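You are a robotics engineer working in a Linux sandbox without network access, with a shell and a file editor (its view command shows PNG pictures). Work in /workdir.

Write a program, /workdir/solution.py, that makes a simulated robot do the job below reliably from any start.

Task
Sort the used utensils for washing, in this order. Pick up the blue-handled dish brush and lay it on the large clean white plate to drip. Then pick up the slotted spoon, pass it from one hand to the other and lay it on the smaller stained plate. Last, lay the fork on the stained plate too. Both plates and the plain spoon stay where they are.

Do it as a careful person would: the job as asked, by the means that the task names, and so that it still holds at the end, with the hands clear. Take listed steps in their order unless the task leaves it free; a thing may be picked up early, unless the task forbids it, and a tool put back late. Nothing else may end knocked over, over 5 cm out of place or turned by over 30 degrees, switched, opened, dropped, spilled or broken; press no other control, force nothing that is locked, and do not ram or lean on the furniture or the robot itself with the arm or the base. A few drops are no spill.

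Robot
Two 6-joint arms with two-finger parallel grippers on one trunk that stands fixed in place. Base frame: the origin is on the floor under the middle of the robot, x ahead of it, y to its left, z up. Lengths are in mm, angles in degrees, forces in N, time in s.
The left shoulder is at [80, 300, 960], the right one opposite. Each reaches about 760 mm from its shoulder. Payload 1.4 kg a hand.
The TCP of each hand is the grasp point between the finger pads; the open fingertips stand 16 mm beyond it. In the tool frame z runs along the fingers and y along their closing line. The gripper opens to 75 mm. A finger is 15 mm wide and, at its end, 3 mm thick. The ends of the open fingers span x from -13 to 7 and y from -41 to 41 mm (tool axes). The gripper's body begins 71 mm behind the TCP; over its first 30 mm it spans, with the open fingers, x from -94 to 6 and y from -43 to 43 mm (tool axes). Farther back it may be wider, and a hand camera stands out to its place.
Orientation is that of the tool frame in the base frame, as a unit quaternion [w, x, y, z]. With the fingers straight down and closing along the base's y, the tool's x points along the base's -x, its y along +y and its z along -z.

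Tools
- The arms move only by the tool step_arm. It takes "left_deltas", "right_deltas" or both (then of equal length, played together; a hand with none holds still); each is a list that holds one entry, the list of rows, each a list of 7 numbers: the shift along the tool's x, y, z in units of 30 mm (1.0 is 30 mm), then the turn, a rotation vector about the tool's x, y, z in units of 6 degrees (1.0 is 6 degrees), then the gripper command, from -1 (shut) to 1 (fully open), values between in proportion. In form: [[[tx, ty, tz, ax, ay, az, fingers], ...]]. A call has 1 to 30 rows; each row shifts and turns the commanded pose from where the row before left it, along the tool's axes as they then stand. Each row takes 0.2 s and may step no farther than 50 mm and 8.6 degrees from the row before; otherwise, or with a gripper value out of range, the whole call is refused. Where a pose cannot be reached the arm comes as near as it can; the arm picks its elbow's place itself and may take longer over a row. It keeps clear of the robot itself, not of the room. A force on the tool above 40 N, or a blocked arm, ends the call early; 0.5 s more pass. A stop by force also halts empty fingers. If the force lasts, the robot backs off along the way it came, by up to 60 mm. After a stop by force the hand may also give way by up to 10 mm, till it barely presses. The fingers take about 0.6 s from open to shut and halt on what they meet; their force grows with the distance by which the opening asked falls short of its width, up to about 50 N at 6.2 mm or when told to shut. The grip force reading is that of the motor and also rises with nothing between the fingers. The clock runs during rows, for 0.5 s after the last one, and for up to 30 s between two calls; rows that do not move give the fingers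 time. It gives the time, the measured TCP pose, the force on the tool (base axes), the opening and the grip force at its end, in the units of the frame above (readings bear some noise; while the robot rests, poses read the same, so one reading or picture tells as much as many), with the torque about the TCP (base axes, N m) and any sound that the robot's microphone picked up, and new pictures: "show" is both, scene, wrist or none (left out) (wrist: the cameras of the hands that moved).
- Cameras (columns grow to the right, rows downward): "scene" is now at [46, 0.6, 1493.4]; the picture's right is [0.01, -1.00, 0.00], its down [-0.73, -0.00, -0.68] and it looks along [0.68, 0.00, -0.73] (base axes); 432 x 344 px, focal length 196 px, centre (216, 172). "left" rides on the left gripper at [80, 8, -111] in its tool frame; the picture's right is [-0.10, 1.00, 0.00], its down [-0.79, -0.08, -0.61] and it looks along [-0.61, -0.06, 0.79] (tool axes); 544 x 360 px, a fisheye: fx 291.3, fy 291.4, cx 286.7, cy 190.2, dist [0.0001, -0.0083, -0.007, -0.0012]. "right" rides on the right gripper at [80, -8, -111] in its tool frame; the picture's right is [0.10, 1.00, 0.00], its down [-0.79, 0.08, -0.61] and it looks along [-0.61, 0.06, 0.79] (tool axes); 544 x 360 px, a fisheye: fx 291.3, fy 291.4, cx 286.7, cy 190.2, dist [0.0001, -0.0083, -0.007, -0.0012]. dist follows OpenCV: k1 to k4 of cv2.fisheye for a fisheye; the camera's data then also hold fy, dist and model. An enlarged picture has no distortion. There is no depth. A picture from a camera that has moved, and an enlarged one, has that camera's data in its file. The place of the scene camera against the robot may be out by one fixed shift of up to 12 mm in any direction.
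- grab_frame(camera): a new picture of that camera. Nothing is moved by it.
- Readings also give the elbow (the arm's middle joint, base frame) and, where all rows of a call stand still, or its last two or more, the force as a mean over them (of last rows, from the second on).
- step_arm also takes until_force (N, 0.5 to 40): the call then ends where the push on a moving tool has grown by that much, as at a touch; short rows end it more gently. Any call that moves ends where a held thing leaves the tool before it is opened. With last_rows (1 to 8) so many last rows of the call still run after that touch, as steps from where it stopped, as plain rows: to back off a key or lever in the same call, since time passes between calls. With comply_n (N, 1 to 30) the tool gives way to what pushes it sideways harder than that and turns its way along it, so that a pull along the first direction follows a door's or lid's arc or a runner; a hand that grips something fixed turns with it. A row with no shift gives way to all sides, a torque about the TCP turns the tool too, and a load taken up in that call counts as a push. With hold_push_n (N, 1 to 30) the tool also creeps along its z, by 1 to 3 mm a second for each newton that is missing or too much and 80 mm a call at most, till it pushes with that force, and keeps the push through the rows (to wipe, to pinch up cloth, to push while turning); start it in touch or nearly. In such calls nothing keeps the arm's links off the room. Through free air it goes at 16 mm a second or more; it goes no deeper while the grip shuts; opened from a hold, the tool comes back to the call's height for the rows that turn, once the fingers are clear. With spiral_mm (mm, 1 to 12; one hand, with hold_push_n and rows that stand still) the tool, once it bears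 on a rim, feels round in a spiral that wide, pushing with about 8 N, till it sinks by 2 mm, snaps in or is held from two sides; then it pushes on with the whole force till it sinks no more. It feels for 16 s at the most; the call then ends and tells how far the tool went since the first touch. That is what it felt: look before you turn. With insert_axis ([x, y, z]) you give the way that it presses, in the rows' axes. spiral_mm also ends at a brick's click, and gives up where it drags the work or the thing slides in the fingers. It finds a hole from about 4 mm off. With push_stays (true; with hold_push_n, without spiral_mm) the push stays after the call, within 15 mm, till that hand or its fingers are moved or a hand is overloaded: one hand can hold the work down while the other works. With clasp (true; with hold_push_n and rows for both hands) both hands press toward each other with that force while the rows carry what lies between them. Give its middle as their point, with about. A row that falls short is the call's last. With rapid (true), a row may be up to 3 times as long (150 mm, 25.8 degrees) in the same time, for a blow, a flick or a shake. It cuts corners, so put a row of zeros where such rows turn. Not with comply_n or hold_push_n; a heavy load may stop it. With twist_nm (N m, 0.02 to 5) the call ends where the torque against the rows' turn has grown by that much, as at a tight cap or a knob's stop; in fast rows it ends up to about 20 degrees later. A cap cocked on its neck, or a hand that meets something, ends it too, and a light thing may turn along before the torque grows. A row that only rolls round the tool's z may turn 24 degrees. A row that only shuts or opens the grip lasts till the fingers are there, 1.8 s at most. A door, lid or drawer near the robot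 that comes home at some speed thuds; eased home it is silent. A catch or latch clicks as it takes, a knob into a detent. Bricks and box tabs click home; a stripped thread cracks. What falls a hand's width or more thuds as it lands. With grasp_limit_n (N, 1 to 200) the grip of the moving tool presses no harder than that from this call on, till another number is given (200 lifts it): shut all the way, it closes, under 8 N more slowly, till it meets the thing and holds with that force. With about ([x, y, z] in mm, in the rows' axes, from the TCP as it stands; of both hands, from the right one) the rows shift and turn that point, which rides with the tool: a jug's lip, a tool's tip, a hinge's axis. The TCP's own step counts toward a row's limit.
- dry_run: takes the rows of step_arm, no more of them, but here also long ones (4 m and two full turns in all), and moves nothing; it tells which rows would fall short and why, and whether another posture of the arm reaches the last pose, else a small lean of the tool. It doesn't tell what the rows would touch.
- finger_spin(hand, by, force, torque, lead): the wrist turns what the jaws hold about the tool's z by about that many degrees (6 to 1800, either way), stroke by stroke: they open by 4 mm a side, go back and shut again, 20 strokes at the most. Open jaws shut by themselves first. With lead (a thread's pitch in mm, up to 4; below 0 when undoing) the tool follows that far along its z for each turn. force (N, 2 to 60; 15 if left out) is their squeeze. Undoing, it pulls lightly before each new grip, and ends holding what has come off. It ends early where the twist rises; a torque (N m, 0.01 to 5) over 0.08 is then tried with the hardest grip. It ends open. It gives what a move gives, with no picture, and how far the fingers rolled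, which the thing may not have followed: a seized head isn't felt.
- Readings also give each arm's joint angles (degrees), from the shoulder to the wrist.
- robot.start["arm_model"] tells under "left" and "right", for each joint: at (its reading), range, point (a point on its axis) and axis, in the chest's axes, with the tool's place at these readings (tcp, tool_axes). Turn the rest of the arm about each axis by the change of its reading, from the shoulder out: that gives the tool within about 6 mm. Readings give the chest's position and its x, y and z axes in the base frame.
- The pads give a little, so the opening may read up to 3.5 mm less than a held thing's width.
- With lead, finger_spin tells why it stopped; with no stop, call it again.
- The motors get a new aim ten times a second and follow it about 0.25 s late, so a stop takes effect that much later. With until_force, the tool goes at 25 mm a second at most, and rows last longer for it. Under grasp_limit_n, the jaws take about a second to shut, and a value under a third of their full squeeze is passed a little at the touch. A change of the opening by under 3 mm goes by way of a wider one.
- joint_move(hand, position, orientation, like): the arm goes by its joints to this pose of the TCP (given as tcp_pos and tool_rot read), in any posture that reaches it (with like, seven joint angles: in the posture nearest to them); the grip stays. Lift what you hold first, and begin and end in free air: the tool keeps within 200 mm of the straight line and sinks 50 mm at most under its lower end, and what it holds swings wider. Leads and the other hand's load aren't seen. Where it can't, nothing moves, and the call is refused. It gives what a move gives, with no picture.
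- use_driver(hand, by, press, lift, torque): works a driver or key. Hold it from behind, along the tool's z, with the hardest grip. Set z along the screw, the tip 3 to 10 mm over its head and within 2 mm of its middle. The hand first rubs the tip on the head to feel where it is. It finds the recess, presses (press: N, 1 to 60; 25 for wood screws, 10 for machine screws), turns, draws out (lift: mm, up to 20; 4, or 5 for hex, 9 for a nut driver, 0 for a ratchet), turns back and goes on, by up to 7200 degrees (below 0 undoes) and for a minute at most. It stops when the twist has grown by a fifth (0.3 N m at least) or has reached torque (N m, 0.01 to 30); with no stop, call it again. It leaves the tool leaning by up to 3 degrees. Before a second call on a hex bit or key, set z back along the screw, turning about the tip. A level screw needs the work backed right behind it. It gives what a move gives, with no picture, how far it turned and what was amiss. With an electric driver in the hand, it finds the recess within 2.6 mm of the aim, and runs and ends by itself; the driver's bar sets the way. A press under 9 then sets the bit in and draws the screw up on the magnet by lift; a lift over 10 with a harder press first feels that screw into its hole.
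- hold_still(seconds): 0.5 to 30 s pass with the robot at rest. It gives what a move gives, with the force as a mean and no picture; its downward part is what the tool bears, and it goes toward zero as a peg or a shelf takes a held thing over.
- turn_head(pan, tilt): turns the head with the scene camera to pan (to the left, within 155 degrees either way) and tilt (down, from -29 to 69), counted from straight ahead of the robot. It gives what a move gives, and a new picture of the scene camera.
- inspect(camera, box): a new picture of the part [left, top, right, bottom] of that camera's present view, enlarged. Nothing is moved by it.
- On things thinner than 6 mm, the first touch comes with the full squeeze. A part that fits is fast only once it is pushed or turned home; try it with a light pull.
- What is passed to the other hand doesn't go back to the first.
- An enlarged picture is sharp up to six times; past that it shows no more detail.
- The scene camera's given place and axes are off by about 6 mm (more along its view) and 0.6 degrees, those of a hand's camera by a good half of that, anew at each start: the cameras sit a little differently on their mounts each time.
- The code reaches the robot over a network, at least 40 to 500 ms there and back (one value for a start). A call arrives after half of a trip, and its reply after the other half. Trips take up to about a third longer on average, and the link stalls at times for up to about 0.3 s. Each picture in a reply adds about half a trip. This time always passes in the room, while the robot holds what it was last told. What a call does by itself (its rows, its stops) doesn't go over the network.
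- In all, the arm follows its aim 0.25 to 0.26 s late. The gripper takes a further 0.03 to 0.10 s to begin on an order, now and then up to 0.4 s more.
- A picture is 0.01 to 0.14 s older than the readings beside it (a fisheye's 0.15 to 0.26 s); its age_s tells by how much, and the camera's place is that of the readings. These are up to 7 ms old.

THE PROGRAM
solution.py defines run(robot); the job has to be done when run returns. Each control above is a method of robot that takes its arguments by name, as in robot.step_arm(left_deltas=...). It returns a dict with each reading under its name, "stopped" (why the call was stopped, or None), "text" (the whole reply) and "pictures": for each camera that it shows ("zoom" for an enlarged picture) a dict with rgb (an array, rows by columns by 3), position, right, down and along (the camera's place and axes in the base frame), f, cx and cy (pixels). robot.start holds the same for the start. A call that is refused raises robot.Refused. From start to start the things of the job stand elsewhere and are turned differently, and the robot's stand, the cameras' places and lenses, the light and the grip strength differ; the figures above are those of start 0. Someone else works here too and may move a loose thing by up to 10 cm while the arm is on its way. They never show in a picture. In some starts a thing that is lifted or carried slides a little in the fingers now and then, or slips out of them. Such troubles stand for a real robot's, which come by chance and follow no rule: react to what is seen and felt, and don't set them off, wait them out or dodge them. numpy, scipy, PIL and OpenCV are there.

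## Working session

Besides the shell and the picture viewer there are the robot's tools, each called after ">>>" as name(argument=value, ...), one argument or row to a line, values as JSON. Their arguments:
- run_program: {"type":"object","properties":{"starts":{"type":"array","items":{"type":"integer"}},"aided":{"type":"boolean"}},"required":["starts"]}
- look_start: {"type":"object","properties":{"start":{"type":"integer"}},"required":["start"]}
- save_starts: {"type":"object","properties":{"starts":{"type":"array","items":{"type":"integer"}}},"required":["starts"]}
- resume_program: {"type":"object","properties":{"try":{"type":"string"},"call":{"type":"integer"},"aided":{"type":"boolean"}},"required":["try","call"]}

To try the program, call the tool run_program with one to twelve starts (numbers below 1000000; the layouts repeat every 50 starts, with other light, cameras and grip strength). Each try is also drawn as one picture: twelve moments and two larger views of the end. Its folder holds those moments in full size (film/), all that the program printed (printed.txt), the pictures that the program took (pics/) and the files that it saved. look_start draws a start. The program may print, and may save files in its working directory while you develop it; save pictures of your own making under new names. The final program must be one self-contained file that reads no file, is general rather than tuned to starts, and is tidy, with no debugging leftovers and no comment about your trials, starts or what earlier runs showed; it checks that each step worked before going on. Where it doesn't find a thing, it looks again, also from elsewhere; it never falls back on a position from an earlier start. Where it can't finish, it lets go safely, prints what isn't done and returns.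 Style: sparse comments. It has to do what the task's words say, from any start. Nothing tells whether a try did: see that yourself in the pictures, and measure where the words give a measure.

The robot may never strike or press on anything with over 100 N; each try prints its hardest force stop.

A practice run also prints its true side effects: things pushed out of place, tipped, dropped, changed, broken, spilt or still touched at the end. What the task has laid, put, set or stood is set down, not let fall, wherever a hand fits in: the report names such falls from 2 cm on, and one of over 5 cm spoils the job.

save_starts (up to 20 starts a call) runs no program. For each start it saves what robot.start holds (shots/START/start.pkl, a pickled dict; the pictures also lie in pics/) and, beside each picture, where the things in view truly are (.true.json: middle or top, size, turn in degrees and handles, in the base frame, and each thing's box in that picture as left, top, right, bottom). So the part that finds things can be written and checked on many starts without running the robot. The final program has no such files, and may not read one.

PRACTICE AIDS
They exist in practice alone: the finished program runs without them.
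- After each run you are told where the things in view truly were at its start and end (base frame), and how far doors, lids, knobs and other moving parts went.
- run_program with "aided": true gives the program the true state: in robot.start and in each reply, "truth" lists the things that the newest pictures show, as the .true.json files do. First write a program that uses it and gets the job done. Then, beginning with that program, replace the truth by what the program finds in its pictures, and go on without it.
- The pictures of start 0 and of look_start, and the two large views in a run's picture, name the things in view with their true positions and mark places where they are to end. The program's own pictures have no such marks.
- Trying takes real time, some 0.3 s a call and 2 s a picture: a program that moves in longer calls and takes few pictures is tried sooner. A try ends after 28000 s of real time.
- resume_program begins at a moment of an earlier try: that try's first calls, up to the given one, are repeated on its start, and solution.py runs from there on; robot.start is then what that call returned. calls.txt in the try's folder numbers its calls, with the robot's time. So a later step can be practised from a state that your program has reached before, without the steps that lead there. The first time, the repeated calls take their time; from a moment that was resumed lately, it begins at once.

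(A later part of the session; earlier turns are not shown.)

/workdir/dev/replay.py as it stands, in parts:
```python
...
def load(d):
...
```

```bash
cd /workdir; cat src/e_plan.py
```

```text
# ---------------------------------------------------------------- choosing poses

TARGET = {BRUSH: CLEAN_PLATE, SPOON: STAINED_PLATE, FORK: STAINED_PLATE}
ASIDE = {BRUSH: (0,), SPOON: (17,), FORK: (20, 26, 32, 38)}
CARRY = {BRUSH: 70, SPOON: 48, FORK: 49}
USUAL_LEAN = {BRUSH: 15, SPOON: 40, FORK: 20}
# Stations at which a thing may be held, each with its cost.
GRIP_STATIONS = {BRUSH: {0: 0, -20: 2, -40: 6, -60: 14, 20: 3, 40: 8, 60: 16},
                 SPOON: {-42: 0, -48: 10, -74: 18, 14: 0, 22: 3},
                 FORK: {-25: 0, -40: 2, -55: 6, -72: 20, -10: 2, 10: 6, 28: 8}}
SPARE_OPENINGS = (26, 14)
SKEWS = (0, -6, 6, -12, 12, -20, 20, -28, 28, -36, 36)
PASSING_LEANS = (36, 40, 44, 48)
BITE = 18
RIM_MARGIN = 4
EASY, TOO_DEAR = 35, 150


@dataclass
class Grip:
    """The station at which a hand holds a thing, and the hand's pose in the thing's frame."""
    side: str
    thing: Utensil
    station: float
    hand: np.ndarray

    @property
    def width(self):
        return 2 * self.thing.at(self.station)[1]

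    @property
    def point(self):
        return self.thing.spine(self.station)


def hand_at(points, yaw, lean, depth):
    """Hand poses whose fingertips reach depth mm below the points."""
    T = pointing(yaw, lean)
    tips = points + T[..., :3, 2] * (depth / np.cos(np.radians(lean)))[..., None]
    return shift(*tips.T) @ T @ shift(*-FINGERTIP)


class Planner:
    """Picks the cheapest of many poses.

    A way of taking is a row of station, flip, lean, skew and the spare opening of the fingers.
    """

    def __init__(self, world):
        self.world, self.body, self.calibration = world, world.body, world.calibration
        self.tried = Counter()

    def strain(self, side, hands):
        """A cost that grows toward the joints' limits."""
        margin = self.body.margin(side, hands)
        return 1.5 * np.maximum(8 - margin, 0) + 40 * np.maximum(2 - margin, 0)

    def clearance(self, points, thing, rims=True):
        """For each set of points, its distance from the other utensils and the plates' rims."""
        cloud = [apply(pose, other.hull) for other, pose in self.world.poses.items()
                 if other is not thing]
        cloud += [self.calibration.rim(plate) for plate in PLATES if rims]
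        if not cloud:
            return np.full(len(points), 50.0)
        return np.minimum(cKDTree(np.vstack(cloud)).query(points)[0].min(1), 50)

    def looking(self, side, plate, yaw, lean, height):
        """A pose on the hand's own side from which its camera sees the plate over the fingers."""
        centre = np.array([*self.calibration.centre(plate), self.calibration.counter + 20])
        x, y, leans = grid(np.arange(-200, 101, 10), np.arange(-150, 151, 10), range(0, 36, 5)).T
        hands = shift(*centre) @ shift(x, y, height - 20) @ pointing(yaw * SIGN[side], leans)
        lens = self.body.lens[side]
        uv = project(lens, apply(inverse(hands @ MOUNT[side]), centre))[:, 0]
        unfit = (self.body.margin(side, hands) < 4) | (hands[:, 1, 3] * SIGN[side] > -130)
        cost = norm(uv - [lens["cx"], lens["cy"] - 85]) + abs(leans - lean) + 1e3 * unfit
        return hands[cost.argmin()]

    def taking(self, thing, ways):
        """For each way: the hand's pose, its opening, and its tips' depth below the spine."""
        station, flip, lean, skew, spare = ways.T
        pose = self.world.poses[thing]
        points = apply(pose, thing.spine(station))
        yaw = heading(pose) + flip + skew
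        openings = 2 * thing.at(station)[1] + spare + 0.3 * abs(skew)
        depth = np.minimum(self.world.headroom(points), BITE)
        for _ in range(2):
            outside = apply(hand_at(points, yaw, lean, depth), hand_points(openings))
            depth = depth + np.minimum(self.world.headroom(outside, RIM_MARGIN).min(1), 0)
        return hand_at(points, yaw, lean, depth), openings, depth

    def hand_for(self, thing, way):
        return self.taking(thing, way[None])[0][0]

    def opening_for(self, thing, way):
        return self.taking(thing, way[None])[1][0]

    def grip_of(self, thing, side, way):
        """The grip that comes of a way of taking, once the fingers have squared the thing up."""
        station, _, _, skew, _ = way
        pose = self.world.poses[thing]
        point = shift(*apply(pose, thing.spine(station))[0])
        squared = point @ turn("z", skew) @ inverse(point) @ pose
        return Grip(side, thing, station, inverse(squared) @ self.hand_for(thing, way))

    def choose(self, thing, side, to_pass, limit):
        """The best way of taking that lets the thing get to its plate, or None."""
        stations = GRIP_STATIONS[thing]
        ways = grid(list(stations), [0, 180], np.arange(0, 48, 3), SKEWS, SPARE_OPENINGS)
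        station, flip, lean, skew, spare = ways.T
        hands, openings, depth = self.taking(thing, ways)
        height, _, thickness, _ = thing.at(station)
        shallow = np.maximum(np.minimum(thickness + 3, height - 1.5) - depth, 0)
        outside = apply(hands, hand_points(openings))
        lying = cKDTree(apply(self.world.poses[thing], thing.hull))
        overhead = lying.query(outside[:, -8:])[0].min(1)
        cost = (np.array([stations[s] + 4 * self.tried[thing, s] for s in station])
                + 0.3 * abs(lean - USUAL_LEAN[thing]) + 0.8 * abs(skew) + (spare.max() - spare)
                + 10 * shallow
                + self.strain(side, hands) + 0.3 * self.strain(side, shift(z=15) @ hands)
                + 3 * np.maximum(14 - self.clearance(outside, thing), 0)
                + 2 * np.maximum(28 - overhead, 0))
        if to_pass:
            # The free end has to point away from the hand, to leave room for the other.
            cost += TOO_DEAR * (((station > 0) != (flip > 0)) | (lean < 30))
        next_step = self.passing if to_pass else self.laying
        least, choice = limit, None
        for i in np.argsort(cost)[:150]:
            if cost[i] >= least - 8:
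                break
            total = cost[i] + next_step(self.grip_of(thing, side, ways[i]))[0]
            if total < least:
                least, choice = total, ways[i]
        log("choose", thing.name, side, choice, least)
        return choice

    def laying(self, grip, near=None):
        """The best way to lay the held thing across its plate: cost, hand pose, thing's pose."""
        thing, side, aside = grip.thing, grip.side, np.array(ASIDE[grip.thing])
        yaws = np.arange(0, 360, 5) if near is None else near + np.arange(-5, 6, 5)
        yaw, across, along = grid(yaws, np.union1d(aside, -aside), np.arange(-24, 25, 8)).T
        centre = self.calibration.centre(TARGET[thing])
        flat = shift(*centre) @ turn("z", yaw) @ shift(along, across)
        roll = np.full(len(yaw), rolling(self.world.poses[thing]))
        poses = self.world.resting(thing, np.c_[flat[:, :2, 3], yaw, roll])
        outside = apply(poses @ grip.hand, hand_points(grip.width + 14))
        over = self.world.headroom(outside)
        lift = np.maximum(-over.min(1), 0)
        hands = shift(z=lift) @ poses @ grip.hand
        points = np.concatenate([outside, apply(poses, thing.hull)], 1)
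        way = norm(flat[:, :2, 3] - self.world.poses[thing][:2, 3])
        cost = (self.strain(side, hands) + 0.3 * self.strain(side, shift(z=35) @ hands)
                + 0.04 * along ** 2 + 0.5 * (abs(across) - aside[0]) + 0.3 * lift
                + 0.05 * norm(joints(side, hands)[:, 4:] - [90, 0]) + 0.1 * (way - way.min())
                + 2 * np.maximum(12 - over[:, -8:].min(1), 0)
                + 4 * np.maximum(12 - self.clearance(points, thing, rims=False), 0))
        i = cost.argmin()
        return cost[i], hands[i], poses[i]

    def passing(self, grip):
        """The best way to offer the spoon to the other hand: cost, spoon's pose, the other grip."""
        sign, other = SIGN[grip.side], OTHER[grip.side]
        station, flip = (20.0, 0) if grip.hand[0, 2] > 0 else (-66.0, 180)
        plates_x = min(self.calibration.centre(plate)[0] for plate in PLATES)
        x, y, yaw, lean = grid(plates_x + np.arange(-100, 41, 20), sign * np.arange(-140, 61, 20),
                               sign * np.arange(60, 121, 10), PASSING_LEANS).T
        rolled = turn("x", rolling(self.world.poses[SPOON]))
        height = self.calibration.counter + CARRY[SPOON] - apply(rolled, SPOON.hull)[:, 2].min()
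        poses = (shift(x, y, height) @ turn("z", yaw + flip) @ rolled
                 @ shift(-(station + grip.station) / 2))
        givers = poses @ grip.hand
        takers = hand_at(apply(poses, SPOON.spine(station))[:, 0], yaw + 180, lean, 8)
        grips = [Grip(other, SPOON, station, inverse(pose) @ taker)
                 for pose, taker, _ in zip(poses, takers, PASSING_LEANS)]
        giving, taking = apply(givers, hand_points(20)), apply(takers, hand_points(20))
        across = turn("z", yaw)[:, None, :3, 0]
        gap = (taking * across).sum(2).min(1) - (giving * across).sum(2).max(1)
        over_plate = self.world.ground(apply(poses, SPOON.hull)[..., :2]) > self.calibration.counter
        cost = (self.strain(grip.side, givers) + self.strain(other, takers)
                + self.strain(other, shift(z=30) @ takers) + 0.8 * np.maximum(22 - gap, 0) ** 2
                + 0.15 * np.maximum(plates_x - x, 0) + 0.01 * abs(y) + 0.1 * abs(sign * yaw - 90)
                + 0.3 * abs(lean - 38) + 10 * over_plate.mean(1)
                + 2 * np.maximum(30 - self.clearance(np.hstack([giving, taking]), SPOON), 0)
                + np.resize([self.laying(taken)[0] for taken in grips], len(x)))
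        i = cost.argmin()
        return cost[i], poses[i], grips[i % len(grips)]
```

```bash
cd /workdir; cat src/a_geom.py; cat src/b_vision.py
```

```text
"""Sorts the used utensils: the brush onto the clean plate, then the slotted spoon (passed
from the right hand to the left) and the fork onto the stained plate.

Lengths are in mm, angles in degrees, poses are 4 x 4 matrices in the base frame.
"""
from collections import Counter
from contextlib import suppress
from dataclasses import dataclass
from functools import cached_property
from itertools import product

import cv2
import numpy as np
from scipy.spatial import cKDTree
from scipy.spatial.transform import Rotation

SIDES = ("left", "right")
SIGN = {"left": -1, "right": 1}
OTHER = {"left": "right", "right": "left"}


# ---------------------------------------------------------------- geometry

def turn(axis, angle):
    a = np.radians(angle)
    i, j = {"x": (1, 2), "y": (2, 0), "z": (0, 1)}[axis]
    T = np.broadcast_to(np.eye(4), np.shape(a) + (4, 4)).copy()
    T[..., i, i] = T[..., j, j] = np.cos(a)
    T[..., j, i] = np.sin(a)
    T[..., i, j] = -np.sin(a)
    return T


def shift(x=0.0, y=0.0, z=0.0):
    xyz = np.stack(np.broadcast_arrays(x, y, z), -1)
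    T = np.broadcast_to(np.eye(4), xyz.shape[:-1] + (4, 4)).copy()
    T[..., :3, 3] = xyz
    return T


def nudge(rotvec, offset):
    T = shift(*offset)
    T[:3, :3] = Rotation.from_rotvec(rotvec, degrees=True).as_matrix()
    return T


def inverse(T):
    return np.linalg.inv(T)


def apply(T, points):
    return np.atleast_2d(points) @ np.swapaxes(T[..., :3, :3], -1, -2) + T[..., None, :3, 3]


def rotvec(T):
    return Rotation.from_matrix(T[..., :3, :3]).as_rotvec(degrees=True)


def heading(T):
    return np.degrees(np.arctan2(T[..., 1, 0], T[..., 0, 0]))


def rolling(T):
    return np.degrees(np.arctan2(T[..., 2, 1], T[..., 2, 2]))


def norm(v):
    return np.linalg.norm(v, axis=-1)


def grid(*axes):
    return np.stack(np.meshgrid(*axes, indexing="ij"), -1).reshape(-1, len(axes)).astype(float)


def pointing(yaw, lean):
    """Fingers down, their tips leaning toward the direction yaw."""
    return turn("z", yaw) @ turn("y", 180 - lean)


# ---------------------------------------------------------------- the arms

JOINT_LOW = np.array([-148, -88, 30, -88, 2, -118])
JOINT_HIGH = np.array([173, 118, 175, 88, 178, 118])
WRIST_TO_TCP = np.array([44, 0, 166.3])
UPPER_ARM, FOREARM, ELBOW_BEND = 264, np.hypot(245, 60), np.degrees(np.arctan2(60, 245))
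FINGERTIP = np.array([4.0, 0.0, 16.0])
FINGER = np.array([[6, 0, 16], [6, 3, 15], [-3.5, 3, 14], [6, 5, 3], [-11, 5, 3], [6, 8, -12],
                   [-19, 8, -15], [6, 18, -37], [-40, 10, -42], [6, 30, -62], [-90, 10, -62]])


def shoulder(side):
    return np.array([60, -300 * SIGN[side], 960.0])


def links(side, q):
    s, q = SIGN[side], np.moveaxis(q, -1, 0)
    base = shift(*shoulder(side)) @ turn("z", s * q[0]) @ shift(20)
    elbow = base @ turn("y", q[1]) @ shift(z=UPPER_ARM)
    pitch = elbow @ turn("y", q[2] - 90) @ shift(245, 0, 60)
    wrist = pitch @ turn("y", q[3]) @ shift(74)
    tool = wrist @ turn("z", s * (90 - q[4])) @ turn("x", s * q[5]) @ turn("y", 90)
    return base, elbow, pitch, wrist, tool @ shift(*WRIST_TO_TCP)


def forward(side, q):
    return links(side, q)[-1]


def joints(side, T):
    """Inverse kinematics; a pose beyond reach gives the stretched arm."""
    s = SIGN[side]
    w = T[..., :3, 3] - T[..., :3, :3] @ WRIST_TO_TCP - shoulder(side)
    azimuth = np.degrees(np.arctan2(w[..., 1], w[..., 0]))
    M = turn("z", -azimuth) @ T @ turn("y", -90)
    yaw = np.degrees(np.arcsin(np.clip(M[..., 1, 0], -1, 1)))
    pitch = np.degrees(np.arctan2(-M[..., 2, 0], M[..., 0, 0]))
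    M = turn("z", -yaw) @ turn("y", -pitch) @ M
    roll = np.degrees(np.arctan2(M[..., 2, 1], M[..., 1, 1]))
    r = norm(w[..., :2]) - 20 - 74 * np.cos(np.radians(pitch))
    z = w[..., 2] + 74 * np.sin(np.radians(pitch))
    cosine = (r * r + z * z - UPPER_ARM ** 2 - FOREARM ** 2) / (2 * UPPER_ARM * FOREARM)
    bend = np.arccos(np.clip(cosine, -1, 1))
    lift = np.degrees(np.arctan2(r, z)
                      - np.arctan2(FOREARM * np.sin(bend), UPPER_ARM + FOREARM * np.cos(bend)))
    elbow = np.degrees(bend) + ELBOW_BEND
    wrist = pitch - lift - elbow + 90
    return np.stack([s * azimuth, lift, elbow, wrist, 90 - s * yaw, s * roll], -1)


def joint_margin(q):
    return np.minimum(q - JOINT_LOW, JOINT_HIGH - q).min(-1)


def hand_points(opening):
    """Points on the outside of the fingers, the gripper's body and the camera (tool frame)."""
    body = grid([-94, 6], [-43, 43], [-71, -101])
    camera = grid([64, 96], [-22, 22], [-127, -95])
    sides = np.repeat([1, -1, 0], [len(FINGER), len(FINGER), len(body) + len(camera)])
    spread = np.multiply.outer(opening, np.outer(sides, [0, 0.5, 0]))
    return np.vstack([FINGER, FINGER * [1, -1, 1], body, camera]) + spread


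# ---------------------------------------------------------------- the things

@dataclass
class Plate:
    name: str
    radius: float
    rim_height: float
    profile: tuple

    def height(self, r, margin):
        return np.where(r < self.radius + margin, np.interp(r + margin, *self.profile), 0)


class Utensil:
    """A chain of elliptic sections along x, as it lies on a flat surface.

    Each section: station, height of its middle, half width, half thickness, and how far
    the thing reaches below that middle.
    """

    def __init__(self, name, sections, balance, blue=False, rolls=(0, 180)):
        self.name, self.balance, self.blue, self.rolls = name, balance, blue, rolls
        self.sections = np.array(sections, float)
        self.ends = self.sections[[0, -1], 0]

    def at(self, s):
        return [np.interp(s, self.sections[:, 0], column) for column in self.sections.T[1:]]

    def stations(self, count):
        s = np.linspace(*self.ends, 400)
        arc = np.r_[0, np.cumsum(np.hypot(np.diff(s), np.diff(self.at(s)[1])))]
        return np.interp(np.linspace(0, arc[-1], count), arc, s)

    def spine(self, s):
        return np.stack([s, np.zeros_like(s), self.at(s)[0]], -1)

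    @cached_property
    def hull(self):
        s = self.stations(25)
        _, w, t, below = self.at(s)
        o = np.zeros_like(s)
        offsets = ([o, w, o], [o, -w, o], [o, o, t], [o, o, -below])
        return np.vstack([self.spine(s) + np.transpose(d) for d in offsets])

    def outline(self, eyes, count):
        """The closed silhouette as seen from each of the eyes (own frame)."""
        s = self.stations(count)
        s = np.r_[s, s[-2:0:-1]]
        loop = spine = np.float32(self.spine(s))
        radii = np.float32(np.c_[0 * s, np.transpose(self.at(s)[1:3])])
        for _ in range(2):
            along = np.roll(loop, -1, -2) - np.roll(loop, 1, -2)
            normal = np.cross(np.float32(eyes[:, None]) - spine, along) * radii
            loop = spine + radii * normal / (norm(normal)[..., None] + 1e-6)
        return loop


CLEAN_PLATE = Plate("large plate", 134, 24, ([0, 70, 88, 134], [7, 7, 17, 25]))
STAINED_PLATE = Plate("stained plate", 99.3, 19, ([0, 50, 75, 100], [7, 7, 12, 20]))
PLATES = (CLEAN_PLATE, STAINED_PLATE)

BRUSH = Utensil("dish brush", [
    (-125, 8, 0, 1, 2), (-123, 8, 6, 4, 4), (-114, 8, 11.5, 7, 7), (-78, 11, 12.5, 7, 8),
    (-39, 16, 12, 8.5, 8.5), (1, 24, 9, 7.5, 7.5), (38, 31, 8, 5.5, 6.5), (70, 32, 9.5, 7, 6),
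    (80, 30, 12.5, 6, 8), (88, 30, 19, 9, 29), (97, 29, 20, 7, 29), (105, 28, 20.5, 6, 28),
    (114, 28, 18.5, 6, 28), (121, 27, 14, 6, 27), (126, 26, 0, 5, 20)],
    balance=10, blue=True, rolls=(0, 70, -70, 180))
SPOON = Utensil("slotted spoon", [
    (-94, 2, 0, 1, 1), (-92, 2, 4.5, 1.5, 1.5), (-85, 2, 8.5, 2, 2), (-75, 2.5, 11, 2, 2),
    (-59, 3, 8, 2, 2), (-39, 4, 7.5, 2, 2), (-10, 6, 5, 1, 2), (15, 6.5, 3.6, 2, 2),
    (35, 5.5, 6.5, 0.5, 2), (39, 6, 15, 1, 4), (48, 8, 21, 1, 8), (64, 11, 24, 1, 10),
    (78, 14, 20.5, 1, 8), (88, 16, 13.5, 1, 5), (93, 17, 5, 1, 2), (94, 17, 0, 1, 1)], balance=5)
FORK = Utensil("fork", [
    (-85, 2, 0, 1, 1), (-83, 2, 4, 1.5, 1.5), (-75, 3, 6.5, 2, 2), (-55, 6, 6, 2, 2),
    (-20, 10, 3.6, 2, 2), (6, 13, 2, 1, 2), (17, 12, 2.4, 1, 2), (27, 10, 3.5, 2, 2),
    (35, 6, 10, 1.5, 1.5), (48, 3, 11.5, 1.2, 3), (62, 6, 11, 1, 1), (75, 12, 10, 1, 1),
    (85, 18.5, 8.5, 0.7, 0.7), (85.5, 19, 0, 0, 0)], balance=0)


# ---------------------------------------------------------------- pictures

def project(lens, points):
    """Pixels of points given in the camera's own axes."""
    x, y, z = np.moveaxis(points, -1, 0)
    if lens.get("model") == "fisheye":
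        r = np.hypot(x, y) + 1e-9
        angle = np.minimum(np.arctan2(r, z), 1.4)
        scale = angle * np.polyval([*lens["dist"][::-1], 1], angle ** 2) / r
    else:
        scale = 1 / np.maximum(z, 1)
    return np.stack([lens["cx"] + lens["f"] * scale * x, lens["cy"] + lens["f"] * scale * y], -1)


def outward(loop):
    """Unit normals of closed pixel loops."""
    along = np.roll(loop, -1, -2) - np.roll(loop, 1, -2)
    normal = np.stack([along[..., 1], -along[..., 0]], -1) / (norm(along)[..., None] + 1e-9)
    sense = np.sign(((loop - loop.mean(-2, keepdims=True)) * normal).sum((-1, -2), keepdims=True))
    return normal * sense


def gradients(image, blur):
    image = cv2.GaussianBlur(image, (0, 0), blur)
    return [cv2.Sobel(image, cv2.CV_32F, d, 1 - d) / 8 for d in (1, 0)]


class View:
    """A picture, the pose of its camera and a mask of what the robot hides in it."""

    BINS = 12

    def __init__(self, camera, picture, pose):
        self.camera, self.lens, self.pose = camera, picture, pose
        self.rgb = picture["rgb"].astype(np.float32)
        self.size = np.array(self.rgb.shape[1::-1])
        self.hidden = np.zeros(self.rgb.shape[:2], np.uint8)
        self.hidden_weight = 0.15
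        self._edges = {}

    def pixels(self, points):
        return project(self.lens, apply(inverse(self.pose), points))

    def scale(self, point):
        return self.lens["f"] / norm(point - self.pose[:3, 3])

    def hide(self, points):
        local = apply(inverse(self.pose), points)
        local = local[local[:, 2] > 20]
        if len(local) > 2:
            corners = np.clip(project(self.lens, local), -5000, 5000).astype(np.int32)
            cv2.fillConvexPoly(self.hidden, cv2.convexHull(corners), 1)

    def lookup(self, uv):
        """Row, column and visibility of pixel positions."""
        rounded = np.rint(uv).astype(int)
        inside = np.clip(rounded, 2, self.size - 3)
        u, v = inside[..., 0], inside[..., 1]
        return v, u, (inside == rounded).all(-1) & (self.hidden[v, u] == 0)

    @cached_property
    def china(self):
        """Brightness in which the warm white of the plates stands out from the steel."""
        return cv2.GaussianBlur(self.rgb @ np.float32([1.5, 0.5, -1]), (0, 0), 0.8)

    def edges(self, blue, slack):
        """Edge strength (0 to 1) for each direction, spread over slack pixels."""
        if (blue, slack) in self._edges:
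            return self._edges[blue, slack]
        if slack:
            disc = cv2.getStructuringElement(cv2.MORPH_ELLIPSE, (2 * slack + 1,) * 2)
            maps = np.array([cv2.GaussianBlur(cv2.dilate(m, disc), (0, 0), 0.5 * slack)
                             for m in self.edges(blue, 0)])
        else:
            if blue:
                share = (self.rgb[..., 2] - self.rgb[..., 0]) / (self.rgb[..., 2] + 25)
                image = 150 * np.clip(share - np.median(share) - 0.06, 0, 0.25)
            else:
                image = self.rgb.mean(-1)
            (gx, gy), soft = gradients(image, 0.7), np.hypot(*gradients(image, 3))
            power = np.maximum(np.hypot(gx, gy) - soft, 0) ** 2
            direction = np.arctan2(gy, gx)
            strength = power / (power + (2 if blue else 4) ** 2)
            maps = np.array([strength * np.cos(direction - np.float32(k * np.pi / self.BINS)) ** 8
                             for k in range(self.BINS)])
        self._edges[blue, slack] = maps
        return maps

    def support(self, loops, blue, slack, band):
        """For each point of the pixel loops: how well an outer edge runs there, and if it shows."""
        normal = outward(loops)
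        angle = np.arctan2(normal[..., 1], normal[..., 0])
        k = np.rint(angle * self.BINS / np.pi).astype(int) % self.BINS
        v, u, seen = self.lookup(loops)
        value = self.edges(blue, slack)[k, v, u]
        v, u, _ = self.lookup(loops + normal * band)
        return value - 0.6 * self.edges(blue, 0)[k, v, u], seen

    def falls(self, image, uv, normal, distance):
        """By how much the image falls across each pixel position; 0 where it is hidden."""
        (v, u, seen), (v2, u2, _) = (self.lookup(uv + d * normal) for d in (-distance, distance))
        return (image[v, u] - image[v2, u2]) * seen

    def step_edges(self, image, uv, normal, reach):
        """Where the image falls most steeply along each normal, and by how much."""
        steps = np.arange(-reach - 1.5, reach + 1.6, 0.5)
        line = (uv[:, None] + steps[:, None] * normal[:, None]).astype(np.float32)
        values = cv2.remap(image, line[..., 0], line[..., 1], cv2.INTER_LINEAR)
        fall = values[:, :-4] - values[:, 4:]
        rows, k = np.arange(len(uv)), fall[:, 1:-1].argmax(1) + 1
        a, b, c = (fall[rows, k + d] for d in (-1, 0, 1))
        offset = steps[k + 2] + 0.25 * np.clip((a - c) / (a - 2 * b + c - 1e-6), -1, 1)
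        peak = (b >= a) & (b >= c) & self.lookup(line)[2].all(1)
        return uv + offset[:, None] * normal, b * peak


UNSEEN = 0.25


def match(thing, poses, view, slack, count):
    """Edge support of the thing's silhouette at each pose, weak stretches counting most."""
    to_camera = inverse(view.pose) @ poses
    eyes = -np.einsum("hji,hj->hi", to_camera[:, :3, :3], to_camera[:, :3, 3])
    loops = project(view.lens, apply(to_camera, thing.outline(eyes, count)))
    scale = view.scale(np.median(poses[:, :3, 3], 0))
    value, seen = view.support(loops, thing.blue, max(1, round(slack * scale)),
                               (4 + slack) * scale + 1)
    value, seen = (np.roll(a, count // 8, 1).reshape(len(poses), 8, -1) for a in (value, seen))
    share = np.where(seen, 1, view.hidden_weight)
    stretches = (np.where(seen, value, UNSEEN) * share).sum(2) / share.sum(2)
    return 1 - np.sqrt(np.average((1 - stretches) ** 2, 1, share.sum(2)))


def climb(score, seeds, spread, slacks=(4, 2.5, 1.5, 0.8)):
    """Coarse-to-fine random search from the seeds; gives the best parameters and score."""
    rng = np.random.default_rng(0)
    values = np.concatenate([score(part, slacks[0], 21)
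                             for part in np.array_split(seeds, len(seeds) // 8000 + 1)])
    best = seeds[np.argsort(-values)[:60]]
    for slack, keep in zip(slacks, (60, 24, 8, 4)):
        best = best[:keep]
        for _ in range(3):
            steps = rng.normal(size=(len(best), 24, len(spread))) * spread * slack / slacks[0]
            steps[:, 0] = 0
            trials = best[:, None] + steps
            values = score(trials.reshape(-1, len(spread)), slack, 41).reshape(len(best), -1)
            best, values = trials[np.arange(len(best)), values.argmax(1)], values.max(1)
        best = best[np.argsort(-values)]
    return best[0], values.max()


# ---------------------------------------------------------------- self-calibration

MOUNT = {"left": nudge([-28.45, -31.36, 91.76], [80, 7.9, -111]),
         "right": nudge([-30.57, -27.71, 81.11], [80, -7.9, -111])}
USUAL_JOINTS = np.array([10, 30, 70, 60, 90, 0])
FINGER_OUTLINE = np.array([[-13, 0, -1], [-11, 0, 4], [-7, 0, 9.5], [-3.5, 0, 14], [1, 0, 15],
                           [6, 0.3, 15.7], [6, 1.6, 16.1], [6, 2.8, 15], [6, 3.9, 10],
                           [6, 5.1, 4], [6, 6.3, -2], [6, 7.5, -8], [6, 8.3, -12]])


def jacobian(function, x):
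    value = function(x)
    return np.array([function(x + d) - value for d in np.eye(len(x)) * 1e-3]).T * 1e3


class Calibration:
    """A Kalman filter over the errors of the joints and cameras, the counter's height and the
    plates, fed with the plates' rims and the fingertips as the cameras see them."""

    def __init__(self):
        blocks = {"scene": [0.7] * 3 + [8] * 3, "counter": [15]}
        for plate in PLATES:
            blocks[plate.name] = [10, 10, 0.6, 0.6]
        for side in SIDES:
            blocks[side, "offset"] = [1.2, 2.2, 2.2, 2.2, 2.2, 2.2]
            blocks[side, "slope"] = [0.5] * 6
            blocks[side, "play"] = [0.15, 0.2, 0.2, 0.3, 0.3, 0.3]
            blocks[side, "mount"] = [0.4] * 3 + [3, 3, 4.5]
        self.sigma = np.concatenate(list(blocks.values()))
        ends = np.cumsum([len(block) for block in blocks.values()])
        self.index = dict(zip(blocks, np.split(np.arange(ends[-1]), ends[:-1])))
        self.x, self.P = np.zeros(ends[-1]), np.diag(self.sigma ** 2)
        self.x[self.index["counter"]] = 870
        self.last_joints = {}
        for side in SIDES:
            usual = forward(side, USUAL_JOINTS)
            self.update(lambda x: (self.hand(side, usual, x) - usual)[:3, 3] / 8)

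    @property
    def counter(self):
        return self.x[self.index["counter"][0]]

    def centre(self, plate):
        return self.x[self.index[plate.name][:2]]

    def save(self):
        return self.x.copy(), self.P.copy()

    def restore(self, saved):
        self.x, self.P = (part.copy() for part in saved)

    def reset(self, plate, centre):
        i = self.index[plate.name]
        self.x[i] = [*centre, 0, 0]
        self.P[i], self.P[:, i] = 0, 0
        self.P[i, i] = self.sigma[i] ** 2

    def joint_error(self, side, q, x=None):
        x = self.x if x is None else x
        offset, slope, play = (x[self.index[side, k]] for k in ("offset", "slope", "play"))
        return offset + slope * (q - USUAL_JOINTS) / 30 + play

    def hand(self, side, reading, x=None):
        """Where the hand truly is at that reading."""
        q = joints(side, reading)
        return forward(side, q + self.joint_error(side, q, x))

    def aim(self, side, pose):
        """The joint readings at which the hand is truly at that pose."""
        q = joints(side, pose)
        return q - self.joint_error(side, q - self.joint_error(side, q))

    def mount(self, side, x=None):
        error = (self.x if x is None else x)[self.index[side, "mount"]]
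        return MOUNT[side] @ nudge(error[:3], error[3:])

    def camera(self, camera, reading, x=None):
        """The true camera pose, from the pose read for the head's camera or for the hand."""
        if camera in SIDES:
            return self.hand(camera, reading, x) @ self.mount(camera, x)
        error = (self.x if x is None else x)[self.index["scene"]]
        return reading @ nudge(error[:3], error[3:])

    def rim(self, plate, x=None):
        x = self.x if x is None else x
        cx, cy, a, b = x[self.index[plate.name]]
        angle = np.linspace(0, 2 * np.pi, 72, endpoint=False)
        r = plate.radius + a * np.cos(2 * angle) + b * np.sin(2 * angle)
        z = x[self.index["counter"]] + plate.rim_height + 0 * r
        return np.c_[cx + r * np.cos(angle), cy + r * np.sin(angle), z]

    def moved(self, side, reading):
        """Lets the joints' play change with the way that the arm has gone."""
        q = joints(side, reading)
        way = norm(q - self.last_joints.get(side, q))
        self.last_joints[side] = q
        i, kept = self.index[side, "play"], (0.3 + 0.7 * np.exp(-way / 3)) * np.exp(-way / 40)
        self.x[i] *= kept
        self.P[i] *= kept
        self.P[:, i] *= kept
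        self.P[i, i] += (1 - kept ** 2) * self.sigma[i] ** 2

    def solve(self, residual, x, robust=np.inf):
        """One robust Gauss-Newton step from x; gives the new state and its covariance."""
        r, J = residual(x), jacobian(residual, x)
        information, step = np.linalg.inv(self.P), np.zeros(len(x))
        for _ in range(6):
            weighted = J.T / (1 + ((r + J @ step) / robust) ** 2)
            P = np.linalg.inv(information + weighted @ J)
            step = P @ (information @ (self.x - x) - weighted @ r)
        return x + step, P

    def update(self, residual):
        self.x, self.P = self.solve(residual, self.x)

    def plausible(self, x):
        return (x - self.x) @ np.linalg.solve(self.P, x - self.x) < 45

    def fit_edges(self, view, image, curves, normals, least_fall, noise):
        """Fits the pixel curves(x) to the image's edges; true if enough of them were found."""
        uv, x = curves(self.x), self.x
        draws = np.random.default_rng(0).multivariate_normal(0 * x, 2 * self.P, 12000)
        ways = draws @ jacobian(lambda y: curves(y).ravel(), x).T
        guesses = uv + ways.reshape(len(draws), -1, 2)
        falls = view.falls(image, guesses, normals(uv), 2.5)
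        uv = guesses[np.clip(falls / (3 * least_fall), -0.5, 1).sum(1).argmax()]
        for reach in (8, 6, 4, 3, 2):
            normal = normals(uv)
            found, fall = view.step_edges(image, uv, normal, reach)
            good = fall > least_fall
            if good.sum() < 14:
                return False
            x, P = self.solve(lambda y: ((curves(y) - found) * normal).sum(1)[good] / noise, x,
                              robust=0.4 * reach / noise)
            uv = curves(x)
        close = good & (abs(((uv - found) * normal).sum(1)) < 1.2)
        if close.sum() < max(14, 0.45 * view.lookup(uv)[2].sum()) or not self.plausible(x):
            return False
        self.x, self.P = x, P
        return True

    def feel_counter(self, side, reading, opening):
        def residual(x):
            lowest = apply(self.hand(side, reading, x), hand_points(opening))[:, 2].min()
            return (lowest - x[self.index["counter"]]) / 1.5

        self.update(residual)

    def see_rims(self, view, reading, plates):
        def curves(x):
            rims = np.vstack([self.rim(plate, x) for plate in plates])
            return project(view.lens, apply(inverse(self.camera(view.camera, reading, x)), rims))

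        def normals(uv):
            return outward(uv.reshape(len(plates), -1, 2)).reshape(-1, 2)

        return self.fit_edges(view, view.china, curves, normals, 5, 1.2)

    def see_fingers(self, view, opening):
        finger = FINGER_OUTLINE + [0, opening / 2, 0]
        outline = np.vstack([finger, finger * [1, -1, 1]])

        def curves(x):
            return project(view.lens, apply(inverse(self.mount(view.camera, x)), outline))[used]

        whole = project(view.lens, apply(inverse(self.mount(view.camera)), outline))
        used = np.tile(np.r_[False, [True] * (len(finger) - 2), False], 2)
        normal = outward(whole.reshape(2, -1, 2)).reshape(-1, 2)[used]
        darkness = -cv2.GaussianBlur(np.minimum(view.rgb.mean(-1), 130), (0, 0), 1)
        return self.fit_edges(view, darkness, curves, lambda uv: normal, 15, 1.5)
```

```bash
cd /workdir; ls runs | tail -30; cat dev/t_drop.py dev/tail_common.py dev/lg.py dev/events.py dev/calls.py; python3 dev/events.py 020
```

```text
017_start69
017_start71
017_start72
017_start73
017_start74
017_start78
017_start80
017_start81
017_start82
017_start83
018_start1
018_start17
018_start22
018_start4
019_start1
019_start17
019_start26
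019_start33
019_start36
019_start38
019_start4
019_start9
020_start13
020_start2
020_start20
020_start31
020_start51
020_start59
020_start8
020_start83
def main(robot):
    rng = np.random.default_rng(int(abs(robot.start['left_ft_force'][0]*1000+robot.start['left_tcp_pos'][0]*10+robot.start['right_tcp_pos'][1]*10)))
    left = {'dish brush': 2, 'spoon right': 1, 'spoon left': 2, 'fork': 2}
    held = {}
    _carry, _play = Job.carry, Body.play
    def carry(self, grip):
        held[grip.side] = grip.thing; _carry(self, grip)
    def drop(self, side, key, f):
        left[key] -= 1
        self.opening[side] = self.width(side) + 12; _play(self, {side: [self.command[side]]}, 4)
        self.opening[side] = 0; _play(self, {side: [self.command[side]]}, 4)
        log(' ! INJECT', key, '%.2f' % f, self.hand(side)[:3, 3])
        raise Setback('injected')
    def play(self, paths, rest=2):
        for side in SIDES:
            if not len(self.load[side]): continue
            key = 'spoon ' + side if held[side] is SPOON else held[side].name
            if not left.get(key): continue
            if side in paths:
                path = paths[side]
                if norm((path[-1] - self.command[side])[:2, 3]) > 30 or norm(rotvec(inverse(path[-1]) @ self.command[side])) > 30:
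                    f = rng.uniform(0.3, 1.05) if key != 'spoon left' else rng.uniform(0, 1.05)
                    if key == 'spoon right' and rng.random() < 0.4: continue
                    _play(self, {side: path[:max(1, int(f * len(path)))]}, 1)
                    drop(self, side, key, f)
            elif key == 'spoon right' and not len(self.load[OTHER[side]]) and rng.random() < 0.4:
                _play(self, paths, rest); drop(self, side, key, 9)
        _play(self, paths, rest)
    Job.carry, Body.play = carry, play
    _run(robot)


# ======== development harness ========
import pickle, time, hashlib, traceback
np.set_printoptions(precision=1, suppress=True, linewidth=170)
def _strip(r):
    r = dict(r)
    r['pictures'] = {k: {**p, 'rgb': hashlib.md5(np.ascontiguousarray(p['rgb']).tobytes()).hexdigest()} for k, p in (r.get('pictures') or {}).items()}
    return r
LOG = []; REC = None
def log(*a):
    LOG.append('%3d ' % (len(REC.calls) if REC else 0) + ' '.join(('%.2f' % x) if isinstance(x, (float, np.floating)) else str(x) for x in a))
class Recorder:
    def __init__(self, robot):
        self._r = robot; self.start = robot.start; self.Refused = robot.Refused; self.calls = []
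        self.truth = {t['name']: t for t in robot.start.get('truth') or []}
    def __getattr__(self, name):
        def call(**k):
            r = getattr(self._r, name)(**k)
            self.calls.append((name, k, _strip(r)))
            self.truth.update({t['name']: t for t in r.get('truth') or []})
            for l in r['text'].split('\n'):
                if any(w in l for w in ('out of reach', 'stopped', 'sound', 'heard', 'clear of', 'short')): log('  !', l[:200])
            return r
        return call
    def dump(self):
        if type(self._r).__name__ != 'Replay':
            pickle.dump((_strip(self.start), self.calls), open('rec.pkl', 'wb'))
            open('log.txt', 'w').write('\n'.join(LOG) + '\n')
_run = run
def run(robot):
    global REC
    rec = REC = Recorder(robot)
    try: main(rec)
    except Exception: print(traceback.format_exc()[-900:])
    finally: rec.dump()
_see_rims = Calibration.see_rims
def _logged(self, view, reading, plates):
    x0, P0 = self.save()
    ok = _see_rims(self, view, reading, plates)
    log('rim', view.camera, '%.0f' % ((self.x - x0) @ np.linalg.solve(P0, self.x - x0)) if ok else 'FAIL')
    return ok
Calibration.see_rims = _logged
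import sys,pickle,re
d=sys.argv[1];a,b=int(sys.argv[2]),int(sys.argv[3]);keys=sys.argv[4].split(',') if len(sys.argv)>4 else ('find','choose','follow','SETB','INJ','lies','refound','touch','passing')
s,c=pickle.load(open('runs/%s/rec.pkl'%d,'rb'))
def tr(n,name):
    for i in range(n-1,-1,-1):
        for t in c[i][2].get('truth') or []:
            if t['name']==name: return '%s y%d t%d'%([int(x) for x in t['centre']],t['yaw'],t['tilt'])
for l in open('runs/%s/log.txt'%d):
    n=int(l.split()[0])
    if a<=n<=b and any(k in l for k in keys):
        m=re.search('dish brush|slotted spoon|fork',l)
        print(l.rstrip()[:110], '  TRUE '+str(tr(n,m[0])) if m and ('find' in l or 'INJ' in l) else '')
import sys,glob,pickle,numpy as np
for pat in sys.argv[1:]:
  for d in sorted(glob.glob('runs/%s_*'%pat),key=lambda d:int(d.split('start')[1])):
    try: s,c=pickle.load(open(d+'/rec.pkl','rb'))
    except Exception: continue
    o=[]
    for name in ('dinner plate','used plate'):
        T=[(i+1,t) for i,(n,k,r) in enumerate(c) for t in r.get('truth') or [] if t['name']==name]
        if not T: continue
        p0=np.array(T[0][1]['centre'])
        way=np.linalg.norm((np.array(T[-1][1]['centre'])-p0)[:2]); i,t=max(T,key=lambda a:a[1]['tilt'])
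        if way>3.5 or t['tilt']>2: o.append('%s way %.0f tilt %d@%d'%(name,way,t['tilt'],i))
    if o: print(d[5:],*o)
import sys,pickle,numpy as np
d=sys.argv[1];a,b=int(sys.argv[2]),int(sys.argv[3]);side=sys.argv[4];name=sys.argv[5] if len(sys.argv)>5 else None
start,calls=pickle.load(open('runs/%s/rec.pkl'%d,'rb'))
for i in range(a-1,b):
    n,k,r=calls[i]
    t=[(t['centre'],t['yaw'],t['tilt']) for t in r.get('truth') or [] if name and name in t['name']]
    print(i+1,n[:5],r.get('time'),len(k.get(side+'_deltas',[[]])[0]),r.get(side+'_tcp_pos'),'F',r.get(side+'_ft_force'),'w',r.get(side+'_width'),r.get(side+'_gripper_force'),r['stopped'] or '',*t)
020_start13 used plate way 6 tilt 0@1
020_start20 dinner plate way 140 tilt 0@1
```

```bash
cd /workdir; python3 dev/lg.py 020_start20 1 200 find,choose,follow,SETB,INJ,lies,refound,touch,laying,hold,'!' | head -70; python3 - <<'E'
import pickle
s,c=pickle.load(open('runs/020_start20/rec.pkl','rb'))
last=None
for i,(n,k,r) in enumerate(c):
    for t in r.get('truth') or []:
        if t['name']=='dinner plate':
            v=[round(x) for x in t['centre']],round(t['yaw']),round(t['tilt'])
            if v!=last: print(i+1,n,r.get('time'),v)
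            last=v
E
```

```text
 31 find dish brush 0.75 0.00   TRUE [533, -97, 888] y-169 t0
 39 find slotted spoon 0.83 0.00   TRUE [516, 42, 878] y11 t0
 47 find fork 0.82 0.00   TRUE [496, 405, 878] y16 t0
 49 find dish brush 0.71 0.00   TRUE [533, -97, 888] y-169 t0
 49 lies_on dish brush 314.28 
 49 choose dish brush right [  0. 180.  30.   0.  26.] 6.95 
 52 follow dish brush 0.82 [-5.   1.3 -1. ] -0.03 
 54 follow dish brush 0.76 [ 0.5 -0.4  0. ] -0.54 
 58 hold right 19.60 18.15 
 60 hold right 19.60 18.15 
 60 laying 2.43 [ 599.9 -401.4  890.7] 170.00 
 63  ! INJECT dish brush 0.63 [ 598.6 -268.   985.1]   TRUE [588, -251, 888] y-159 t0
 63 SETBACK dish brush: injected 
 70 find dish brush 0.71 -0.27   TRUE [588, -251, 888] y-159 t0
 70 lies_on dish brush 153.05 
 70 choose dish brush right [-40. 180.  42.  36.  26.] 45.33 
 73 follow dish brush 0.74 [-6.5 -2.7 -0.6] -1.32 
 75 follow dish brush 0.60 [-2.5  5.   0. ] 0.56 
 83 touch True [ 0.7 -1.5 -0.2] 
 84 hold right 24.40 24.03 
 85   ! stopped in row 9 (right hand): the held thing left the tool; the commanded pose is now the measured on 
 85 SETBACK dish brush: stopped in row 9 (right hand): the held thing left the tool; the commanded pose is now 
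 92 plate refound large plate [ 99.8 -98.3] 
 94 find dish brush 0.60 151.80   TRUE [641, -287, 881] y-131 t138
 94 lies_on dish brush 222.40 
 94 choose dish brush right [ 60. 180.  36.   0.  26.] 65.09 
 97 follow dish brush 0.36 [-1.8 -1.9 -0.7] 1.96 
 99 follow dish brush 0.25 [10.8 14.   0. ] -1.36 
 99 SETBACK dish brush: the dish brush is not where it was seen 
112 find dish brush 0.58 154.13   TRUE [641, -287, 881] y-131 t138
112 lies_on dish brush 221.43 
112 choose dish brush right [ 60. 180.  36.   0.  26.] 68.56 
115 follow dish brush 0.36 [ 4.7  4.7 -0.2] 1.89 
117 follow dish brush 0.23 [14.6 18.9  0. ] -2.01 
117 SETBACK dish brush: the dish brush is not where it was seen 
124 find dish brush 0.64 143.00   TRUE [641, -287, 881] y-131 t138
124 lies_on dish brush 223.13 
124 choose dish brush right [ 40. 180.  42.   0.  26.] 68.72 
127 follow dish brush 0.32 [-0.9 -0.1 -0.4] 1.00 
129 follow dish brush 0.22 [53.9 50.   0. ] 4.09 
129 SETBACK dish brush: the dish brush is not where it was seen 
136 find dish brush 0.62 147.26   TRUE [641, -287, 881] y-131 t138
136 lies_on dish brush 221.93 
136 choose dish brush right [ 40. 180.  42.   0.  26.] 72.45 
139 follow dish brush 0.32 [ 3.4  4.5 -0.2] 3.01 
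141 follow dish brush 0.25 [28.7 31.2  0. ] -0.44 
141 SETBACK dish brush: the dish brush is not where it was seen 
148 find dish brush 0.64 143.47   TRUE [641, -287, 881] y-131 t138
148 lies_on dish brush 222.13 
148 choose dish brush right [ 60. 180.  39.   0.  26.] 72.18 
151 follow dish brush 0.30 [ 4.6  5.2 -0.2] 2.68 
153 follow dish brush 0.23 [33.9 33.6  0. ] 1.34 
153 SETBACK dish brush: the dish brush is not where it was seen 
160 find dish brush 0.62 149.45   TRUE [641, -287, 881] y-131 t138
160 lies_on dish brush 222.15 
160 choose dish brush right [ 40. 180.  42.   0.  26.] 75.79 
163 follow dish brush 0.35 [2.5 4.3 0.1] 2.35 
165 follow dish brush 0.24 [37.1 36.5  0. ] 0.72 
165 SETBACK dish brush: the dish brush is not where it was seen 
172 find dish brush 0.61 149.24   TRUE [641, -287, 881] y-131 t138
172 lies_on dish brush 222.39 
172 choose dish brush right [ 60. 180.  39.   0.  26.] 77.74 
175 follow dish brush 0.32 [ 2.7  3.9 -0.1] 2.64 
177 follow dish brush 0.28 [10.5 10.1  0. ] -1.00 
177 SETBACK dish brush: the dish brush is not where it was seen 
185 find dish brush 0.63 146.26   TRUE [641, -287, 881] y-131 t138
185 lies_on dish brush 221.34 
185 choose dish brush right [ 40. 180.  42.   0.  26.] 82.42 
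188 follow dish brush 0.33 [4.5 5.6 0. ] 2.65 
190 follow dish brush 0.25 [35.5 36.   0. ] 0.98 
1 step_arm 1.8 ([601, -403, 880], 103, 0)
84 step_arm 128.4 ([700, -502, 880], 89, 0)
```

```bash
cd /workdir; python3 dev/calls.py 020_start20 68 92 right 'dinner'; python3 dev/calls.py 020_start20 68 92 right 'brush' | cut -d' ' -f1,2,17-; cat runs/020_start20/printed.txt | head; ls runs/020_start20 runs/020_start20/film
```

```text
68 inspe None 0 None F None w None None  ([601.0, -403.0, 880.0], 103.0, 0)
69 inspe None 0 None F None w None None  ([601.0, -403.0, 880.0], 103.0, 0)
70 inspe None 0 None F None w None None  ([601.0, -403.0, 880.0], 103.0, 0)
71 step_ 114.1 27 [613.9, -254.7, 942.5] F [-4.6, -0.1, 0.2] w 61.2 0.0  ([601.0, -403.0, 880.0], 103.0, 0)
72 grab_ None 0 None F None w None None  ([601.0, -403.0, 880.0], 103.0, 0)
73 grab_ None 0 None F None w None None  ([601.0, -403.0, 880.0], 103.0, 0)
74 step_ 117.2 6 [628.7, -232.6, 902.8] F [1.9, -1.2, 0.6] w 61.2 0.1  ([601.0, -403.0, 880.0], 103.0, 0)
75 grab_ None 0 None F None w None None  ([601.0, -403.0, 880.0], 103.0, 0)
76 step_ 119.4 3 [625.0, -228.3, 894.0] F [4.9, -0.1, 0.8] w 61.2 0.1  ([601.0, -403.0, 880.0], 103.0, 0)
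77 step_ 120.3 2 [625.6, -228.0, 888.9] F [7.3, -1.1, 1.2] w 61.2 0.0  ([601.0, -403.0, 880.0], 103.0, 0)
78 step_ 121.3 2 [625.8, -228.1, 886.9] F [6.3, -1.5, 0.4] w 61.2 0.1  ([601.0, -403.0, 880.0], 103.0, 0)
79 step_ 122.3 2 [625.2, -228.0, 883.1] F [5.7, -0.8, 0.0] w 61.2 0.0  ([601.0, -403.0, 880.0], 103.0, 0)
80 step_ 123.3 2 [625.3, -228.0, 882.8] F [9.5, -1.7, 3.0] w 60.9 0.0  ([601.0, -403.0, 880.0], 103.0, 0)
81 step_ 124.2 2 [625.4, -227.9, 882.6] F [11.0, -1.2, 3.0] w 60.9 0.0  ([601.0, -403.0, 880.0], 103.0, 0)
82 step_ 125.2 2 [625.5, -227.9, 882.4] F [9.5, -1.0, 4.8] w 61.0 0.1  ([601.0, -403.0, 880.0], 103.0, 0)
83 step_ 126.2 2 [625.5, -227.9, 882.2] F [8.4, -2.3, 5.3] w 61.0 0.1  ([601.0, -403.0, 880.0], 103.0, 0)
84 step_ 128.4 5 [627.8, -223.8, 885.3] F [5.5, 0.2, 5.0] w 24.4 53.8  ([700.0, -502.0, 880.0], 89.0, 0)
85 step_ 130.7 11 [627.6, -223.5, 940.6] F [0.4, 0.1, -0.1] w 0.0 42.0 stopped in row 9 (right hand): the held thing left the tool; the commanded pose is now the measured one ([700.0, -502.0, 880.0], 89.0, 0)
86 step_ 132.5 5 [627.1, -223.5, 938.1] F [4.0, -0.1, 1.7] w 20.1 0.0  ([700.0, -502.0, 880.0], 89.0, 0)
87 step_ 133.9 4 [621.6, -223.9, 956.4] F [-2.1, 0.2, -2.1] w 20.1 0.1  ([700.0, -502.0, 880.0], 89.0, 0)
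88 step_ 136.1 8 [591.5, -280.4, 983.8] F [7.4, -0.5, 1.8] w 20.1 0.0  ([700.0, -502.0, 880.0], 89.0, 0)
89 step_ 140.4 19 [180.5, -554.4, 1058.3] F [2.0, -2.8, 1.9] w 20.1 0.0  ([700.0, -502.0, 880.0], 89.0, 0)
90 inspe None 0 None F None w None None  ([700.0, -502.0, 880.0], 89.0, 0)
91 inspe None 0 None F None w None None  ([700.0, -502.0, 880.0], 89.0, 0)
92 inspe None 0 None F None w None None  ([700.0, -502.0, 880.0], 89.0, 0)
68 inspe
69 inspe
70 inspe
71 step_ -251.0, 888.0], -159.0, 0)
72 grab_
73 grab_
74 step_ -251.0, 888.0], -159.0, 0)
75 grab_
76 step_ -251.0, 888.0], -159.0, 0)
77 step_ -251.0, 888.0], -159.0, 3)
78 step_ -250.0, 888.0], -159.0, 0)
79 step_ -250.0, 888.0], -159.0, 0)
80 step_ -250.0, 888.0], -159.0, 0)
81 step_ -250.0, 888.0], -159.0, 0)
82 step_ -250.0, 888.0], -159.0, 0)
83 step_ -250.0, 888.0], -159.0, 0)
84 step_ -252.0, 888.0], -131.0, 7)
85 step_ row 9 (right hand): the held thing left the tool; the commanded pose is now the measured one ([641.0, -287.0, 881.0], -131.0, 138)
86 step_ -287.0, 881.0], -131.0, 138)
87 step_ -287.0, 881.0], -131.0, 138)
88 step_ -287.0, 881.0], -131.0, 138)
89 step_ -287.0, 881.0], -131.0, 138)
90 inspe
91 inspe
92 inspe
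Starting over with the dish brush: injected
Starting over with the dish brush: stopped in row 9 (right hand): the held thing left the tool; the commanded pose is now the measured one
Starting over with the dish brush: the dish brush is not where it was seen
Starting over with the dish brush: the dish brush is not where it was seen
Starting over with the dish brush: the dish brush is not where it was seen
Starting over with the dish brush: the dish brush is not where it was seen
Starting over with the dish brush: the dish brush is not where it was seen
Starting over with the dish brush: the dish brush is not where it was seen
Starting over with the dish brush: the dish brush is not where it was seen
Starting over with the dish brush: the dish brush is not where it was seen
runs/020_start20:
calls.txt
film
film.png
log.txt
pics
printed.txt
rec.pkl
solution.py

runs/020_start20/film:
00_0s.png
01_15s.png
02_43s.png
03_63s.png
04_87s.png
05_114s.png
06_136s.png
07_175s.png
08_212s.png
09_252s.png
10_320s.png
11_366s.png
```

```bash
cd /workdir; cat dev/fol.py; python3 dev/fol.py 020_start20 97,99,127,129 dev/sol_020.py
```

```text
import sys;sys.path.insert(0,'/workdir/dev')
from replay import *
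S=module(sys.argv[3]) if len(sys.argv)>3 else module(tail='t_drop')
want=[int(x) for x in sys.argv[2].split(',')]
r=Replay('runs/'+sys.argv[1],max(want)+1);ims=[]
_sn=S.World.scan_near
def sn(self,thing,view,pose,reach,twist):
    v,p=_sn(self,thing,view,pose,reach,twist)
    if r.n in want:
        print(r.n,view.camera,'before',S.match(thing,pose[None],view,0.8,41),pose[:3,3],'after',v,p[:3,3])
        im=draw(S,view,thing,pose,(0,0,255),n=200);ims.append(cv2.resize(draw(S,view,thing,p,(0,200,0),im,n=200),(816,540)))
    return v,p
S.World.scan_near=sn
try: S.run(r)
except End as e: print(e)
ims+=[ims[0]*0]*(len(ims)%2)
cv2.imwrite('dev/v.png',np.vstack([np.hstack(ims[i:i+2]) for i in range(0,len(ims),2)]))
Starting over with the dish brush: injected
Starting over with the dish brush: stopped in row 9 (right hand): the held thing left the tool; the commanded pose is now the measured one
97 right before [0.3] [ 653.4 -285.2  896.3] after 0.36408582768194536 [ 651.6 -287.1  895.6]
99 right before [0.3] [ 651.6 -287.1  895.6] after 0.2459648586814917 [ 662.4 -273.1  895.6]
Starting over with the dish brush: the dish brush is not where it was seen
Starting over with the dish brush: the dish brush is not where it was seen
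127 right before [0.3] [ 656.1 -286.8  892.7] after 0.31693653617229 [ 655.2 -286.9  892.3]
129 right before [0.2] [ 655.2 -286.9  892.3] after 0.21581261942609906 [ 709.2 -236.8  892.3]
Starting over with the dish brush: the dish brush is not where it was seen
end
```

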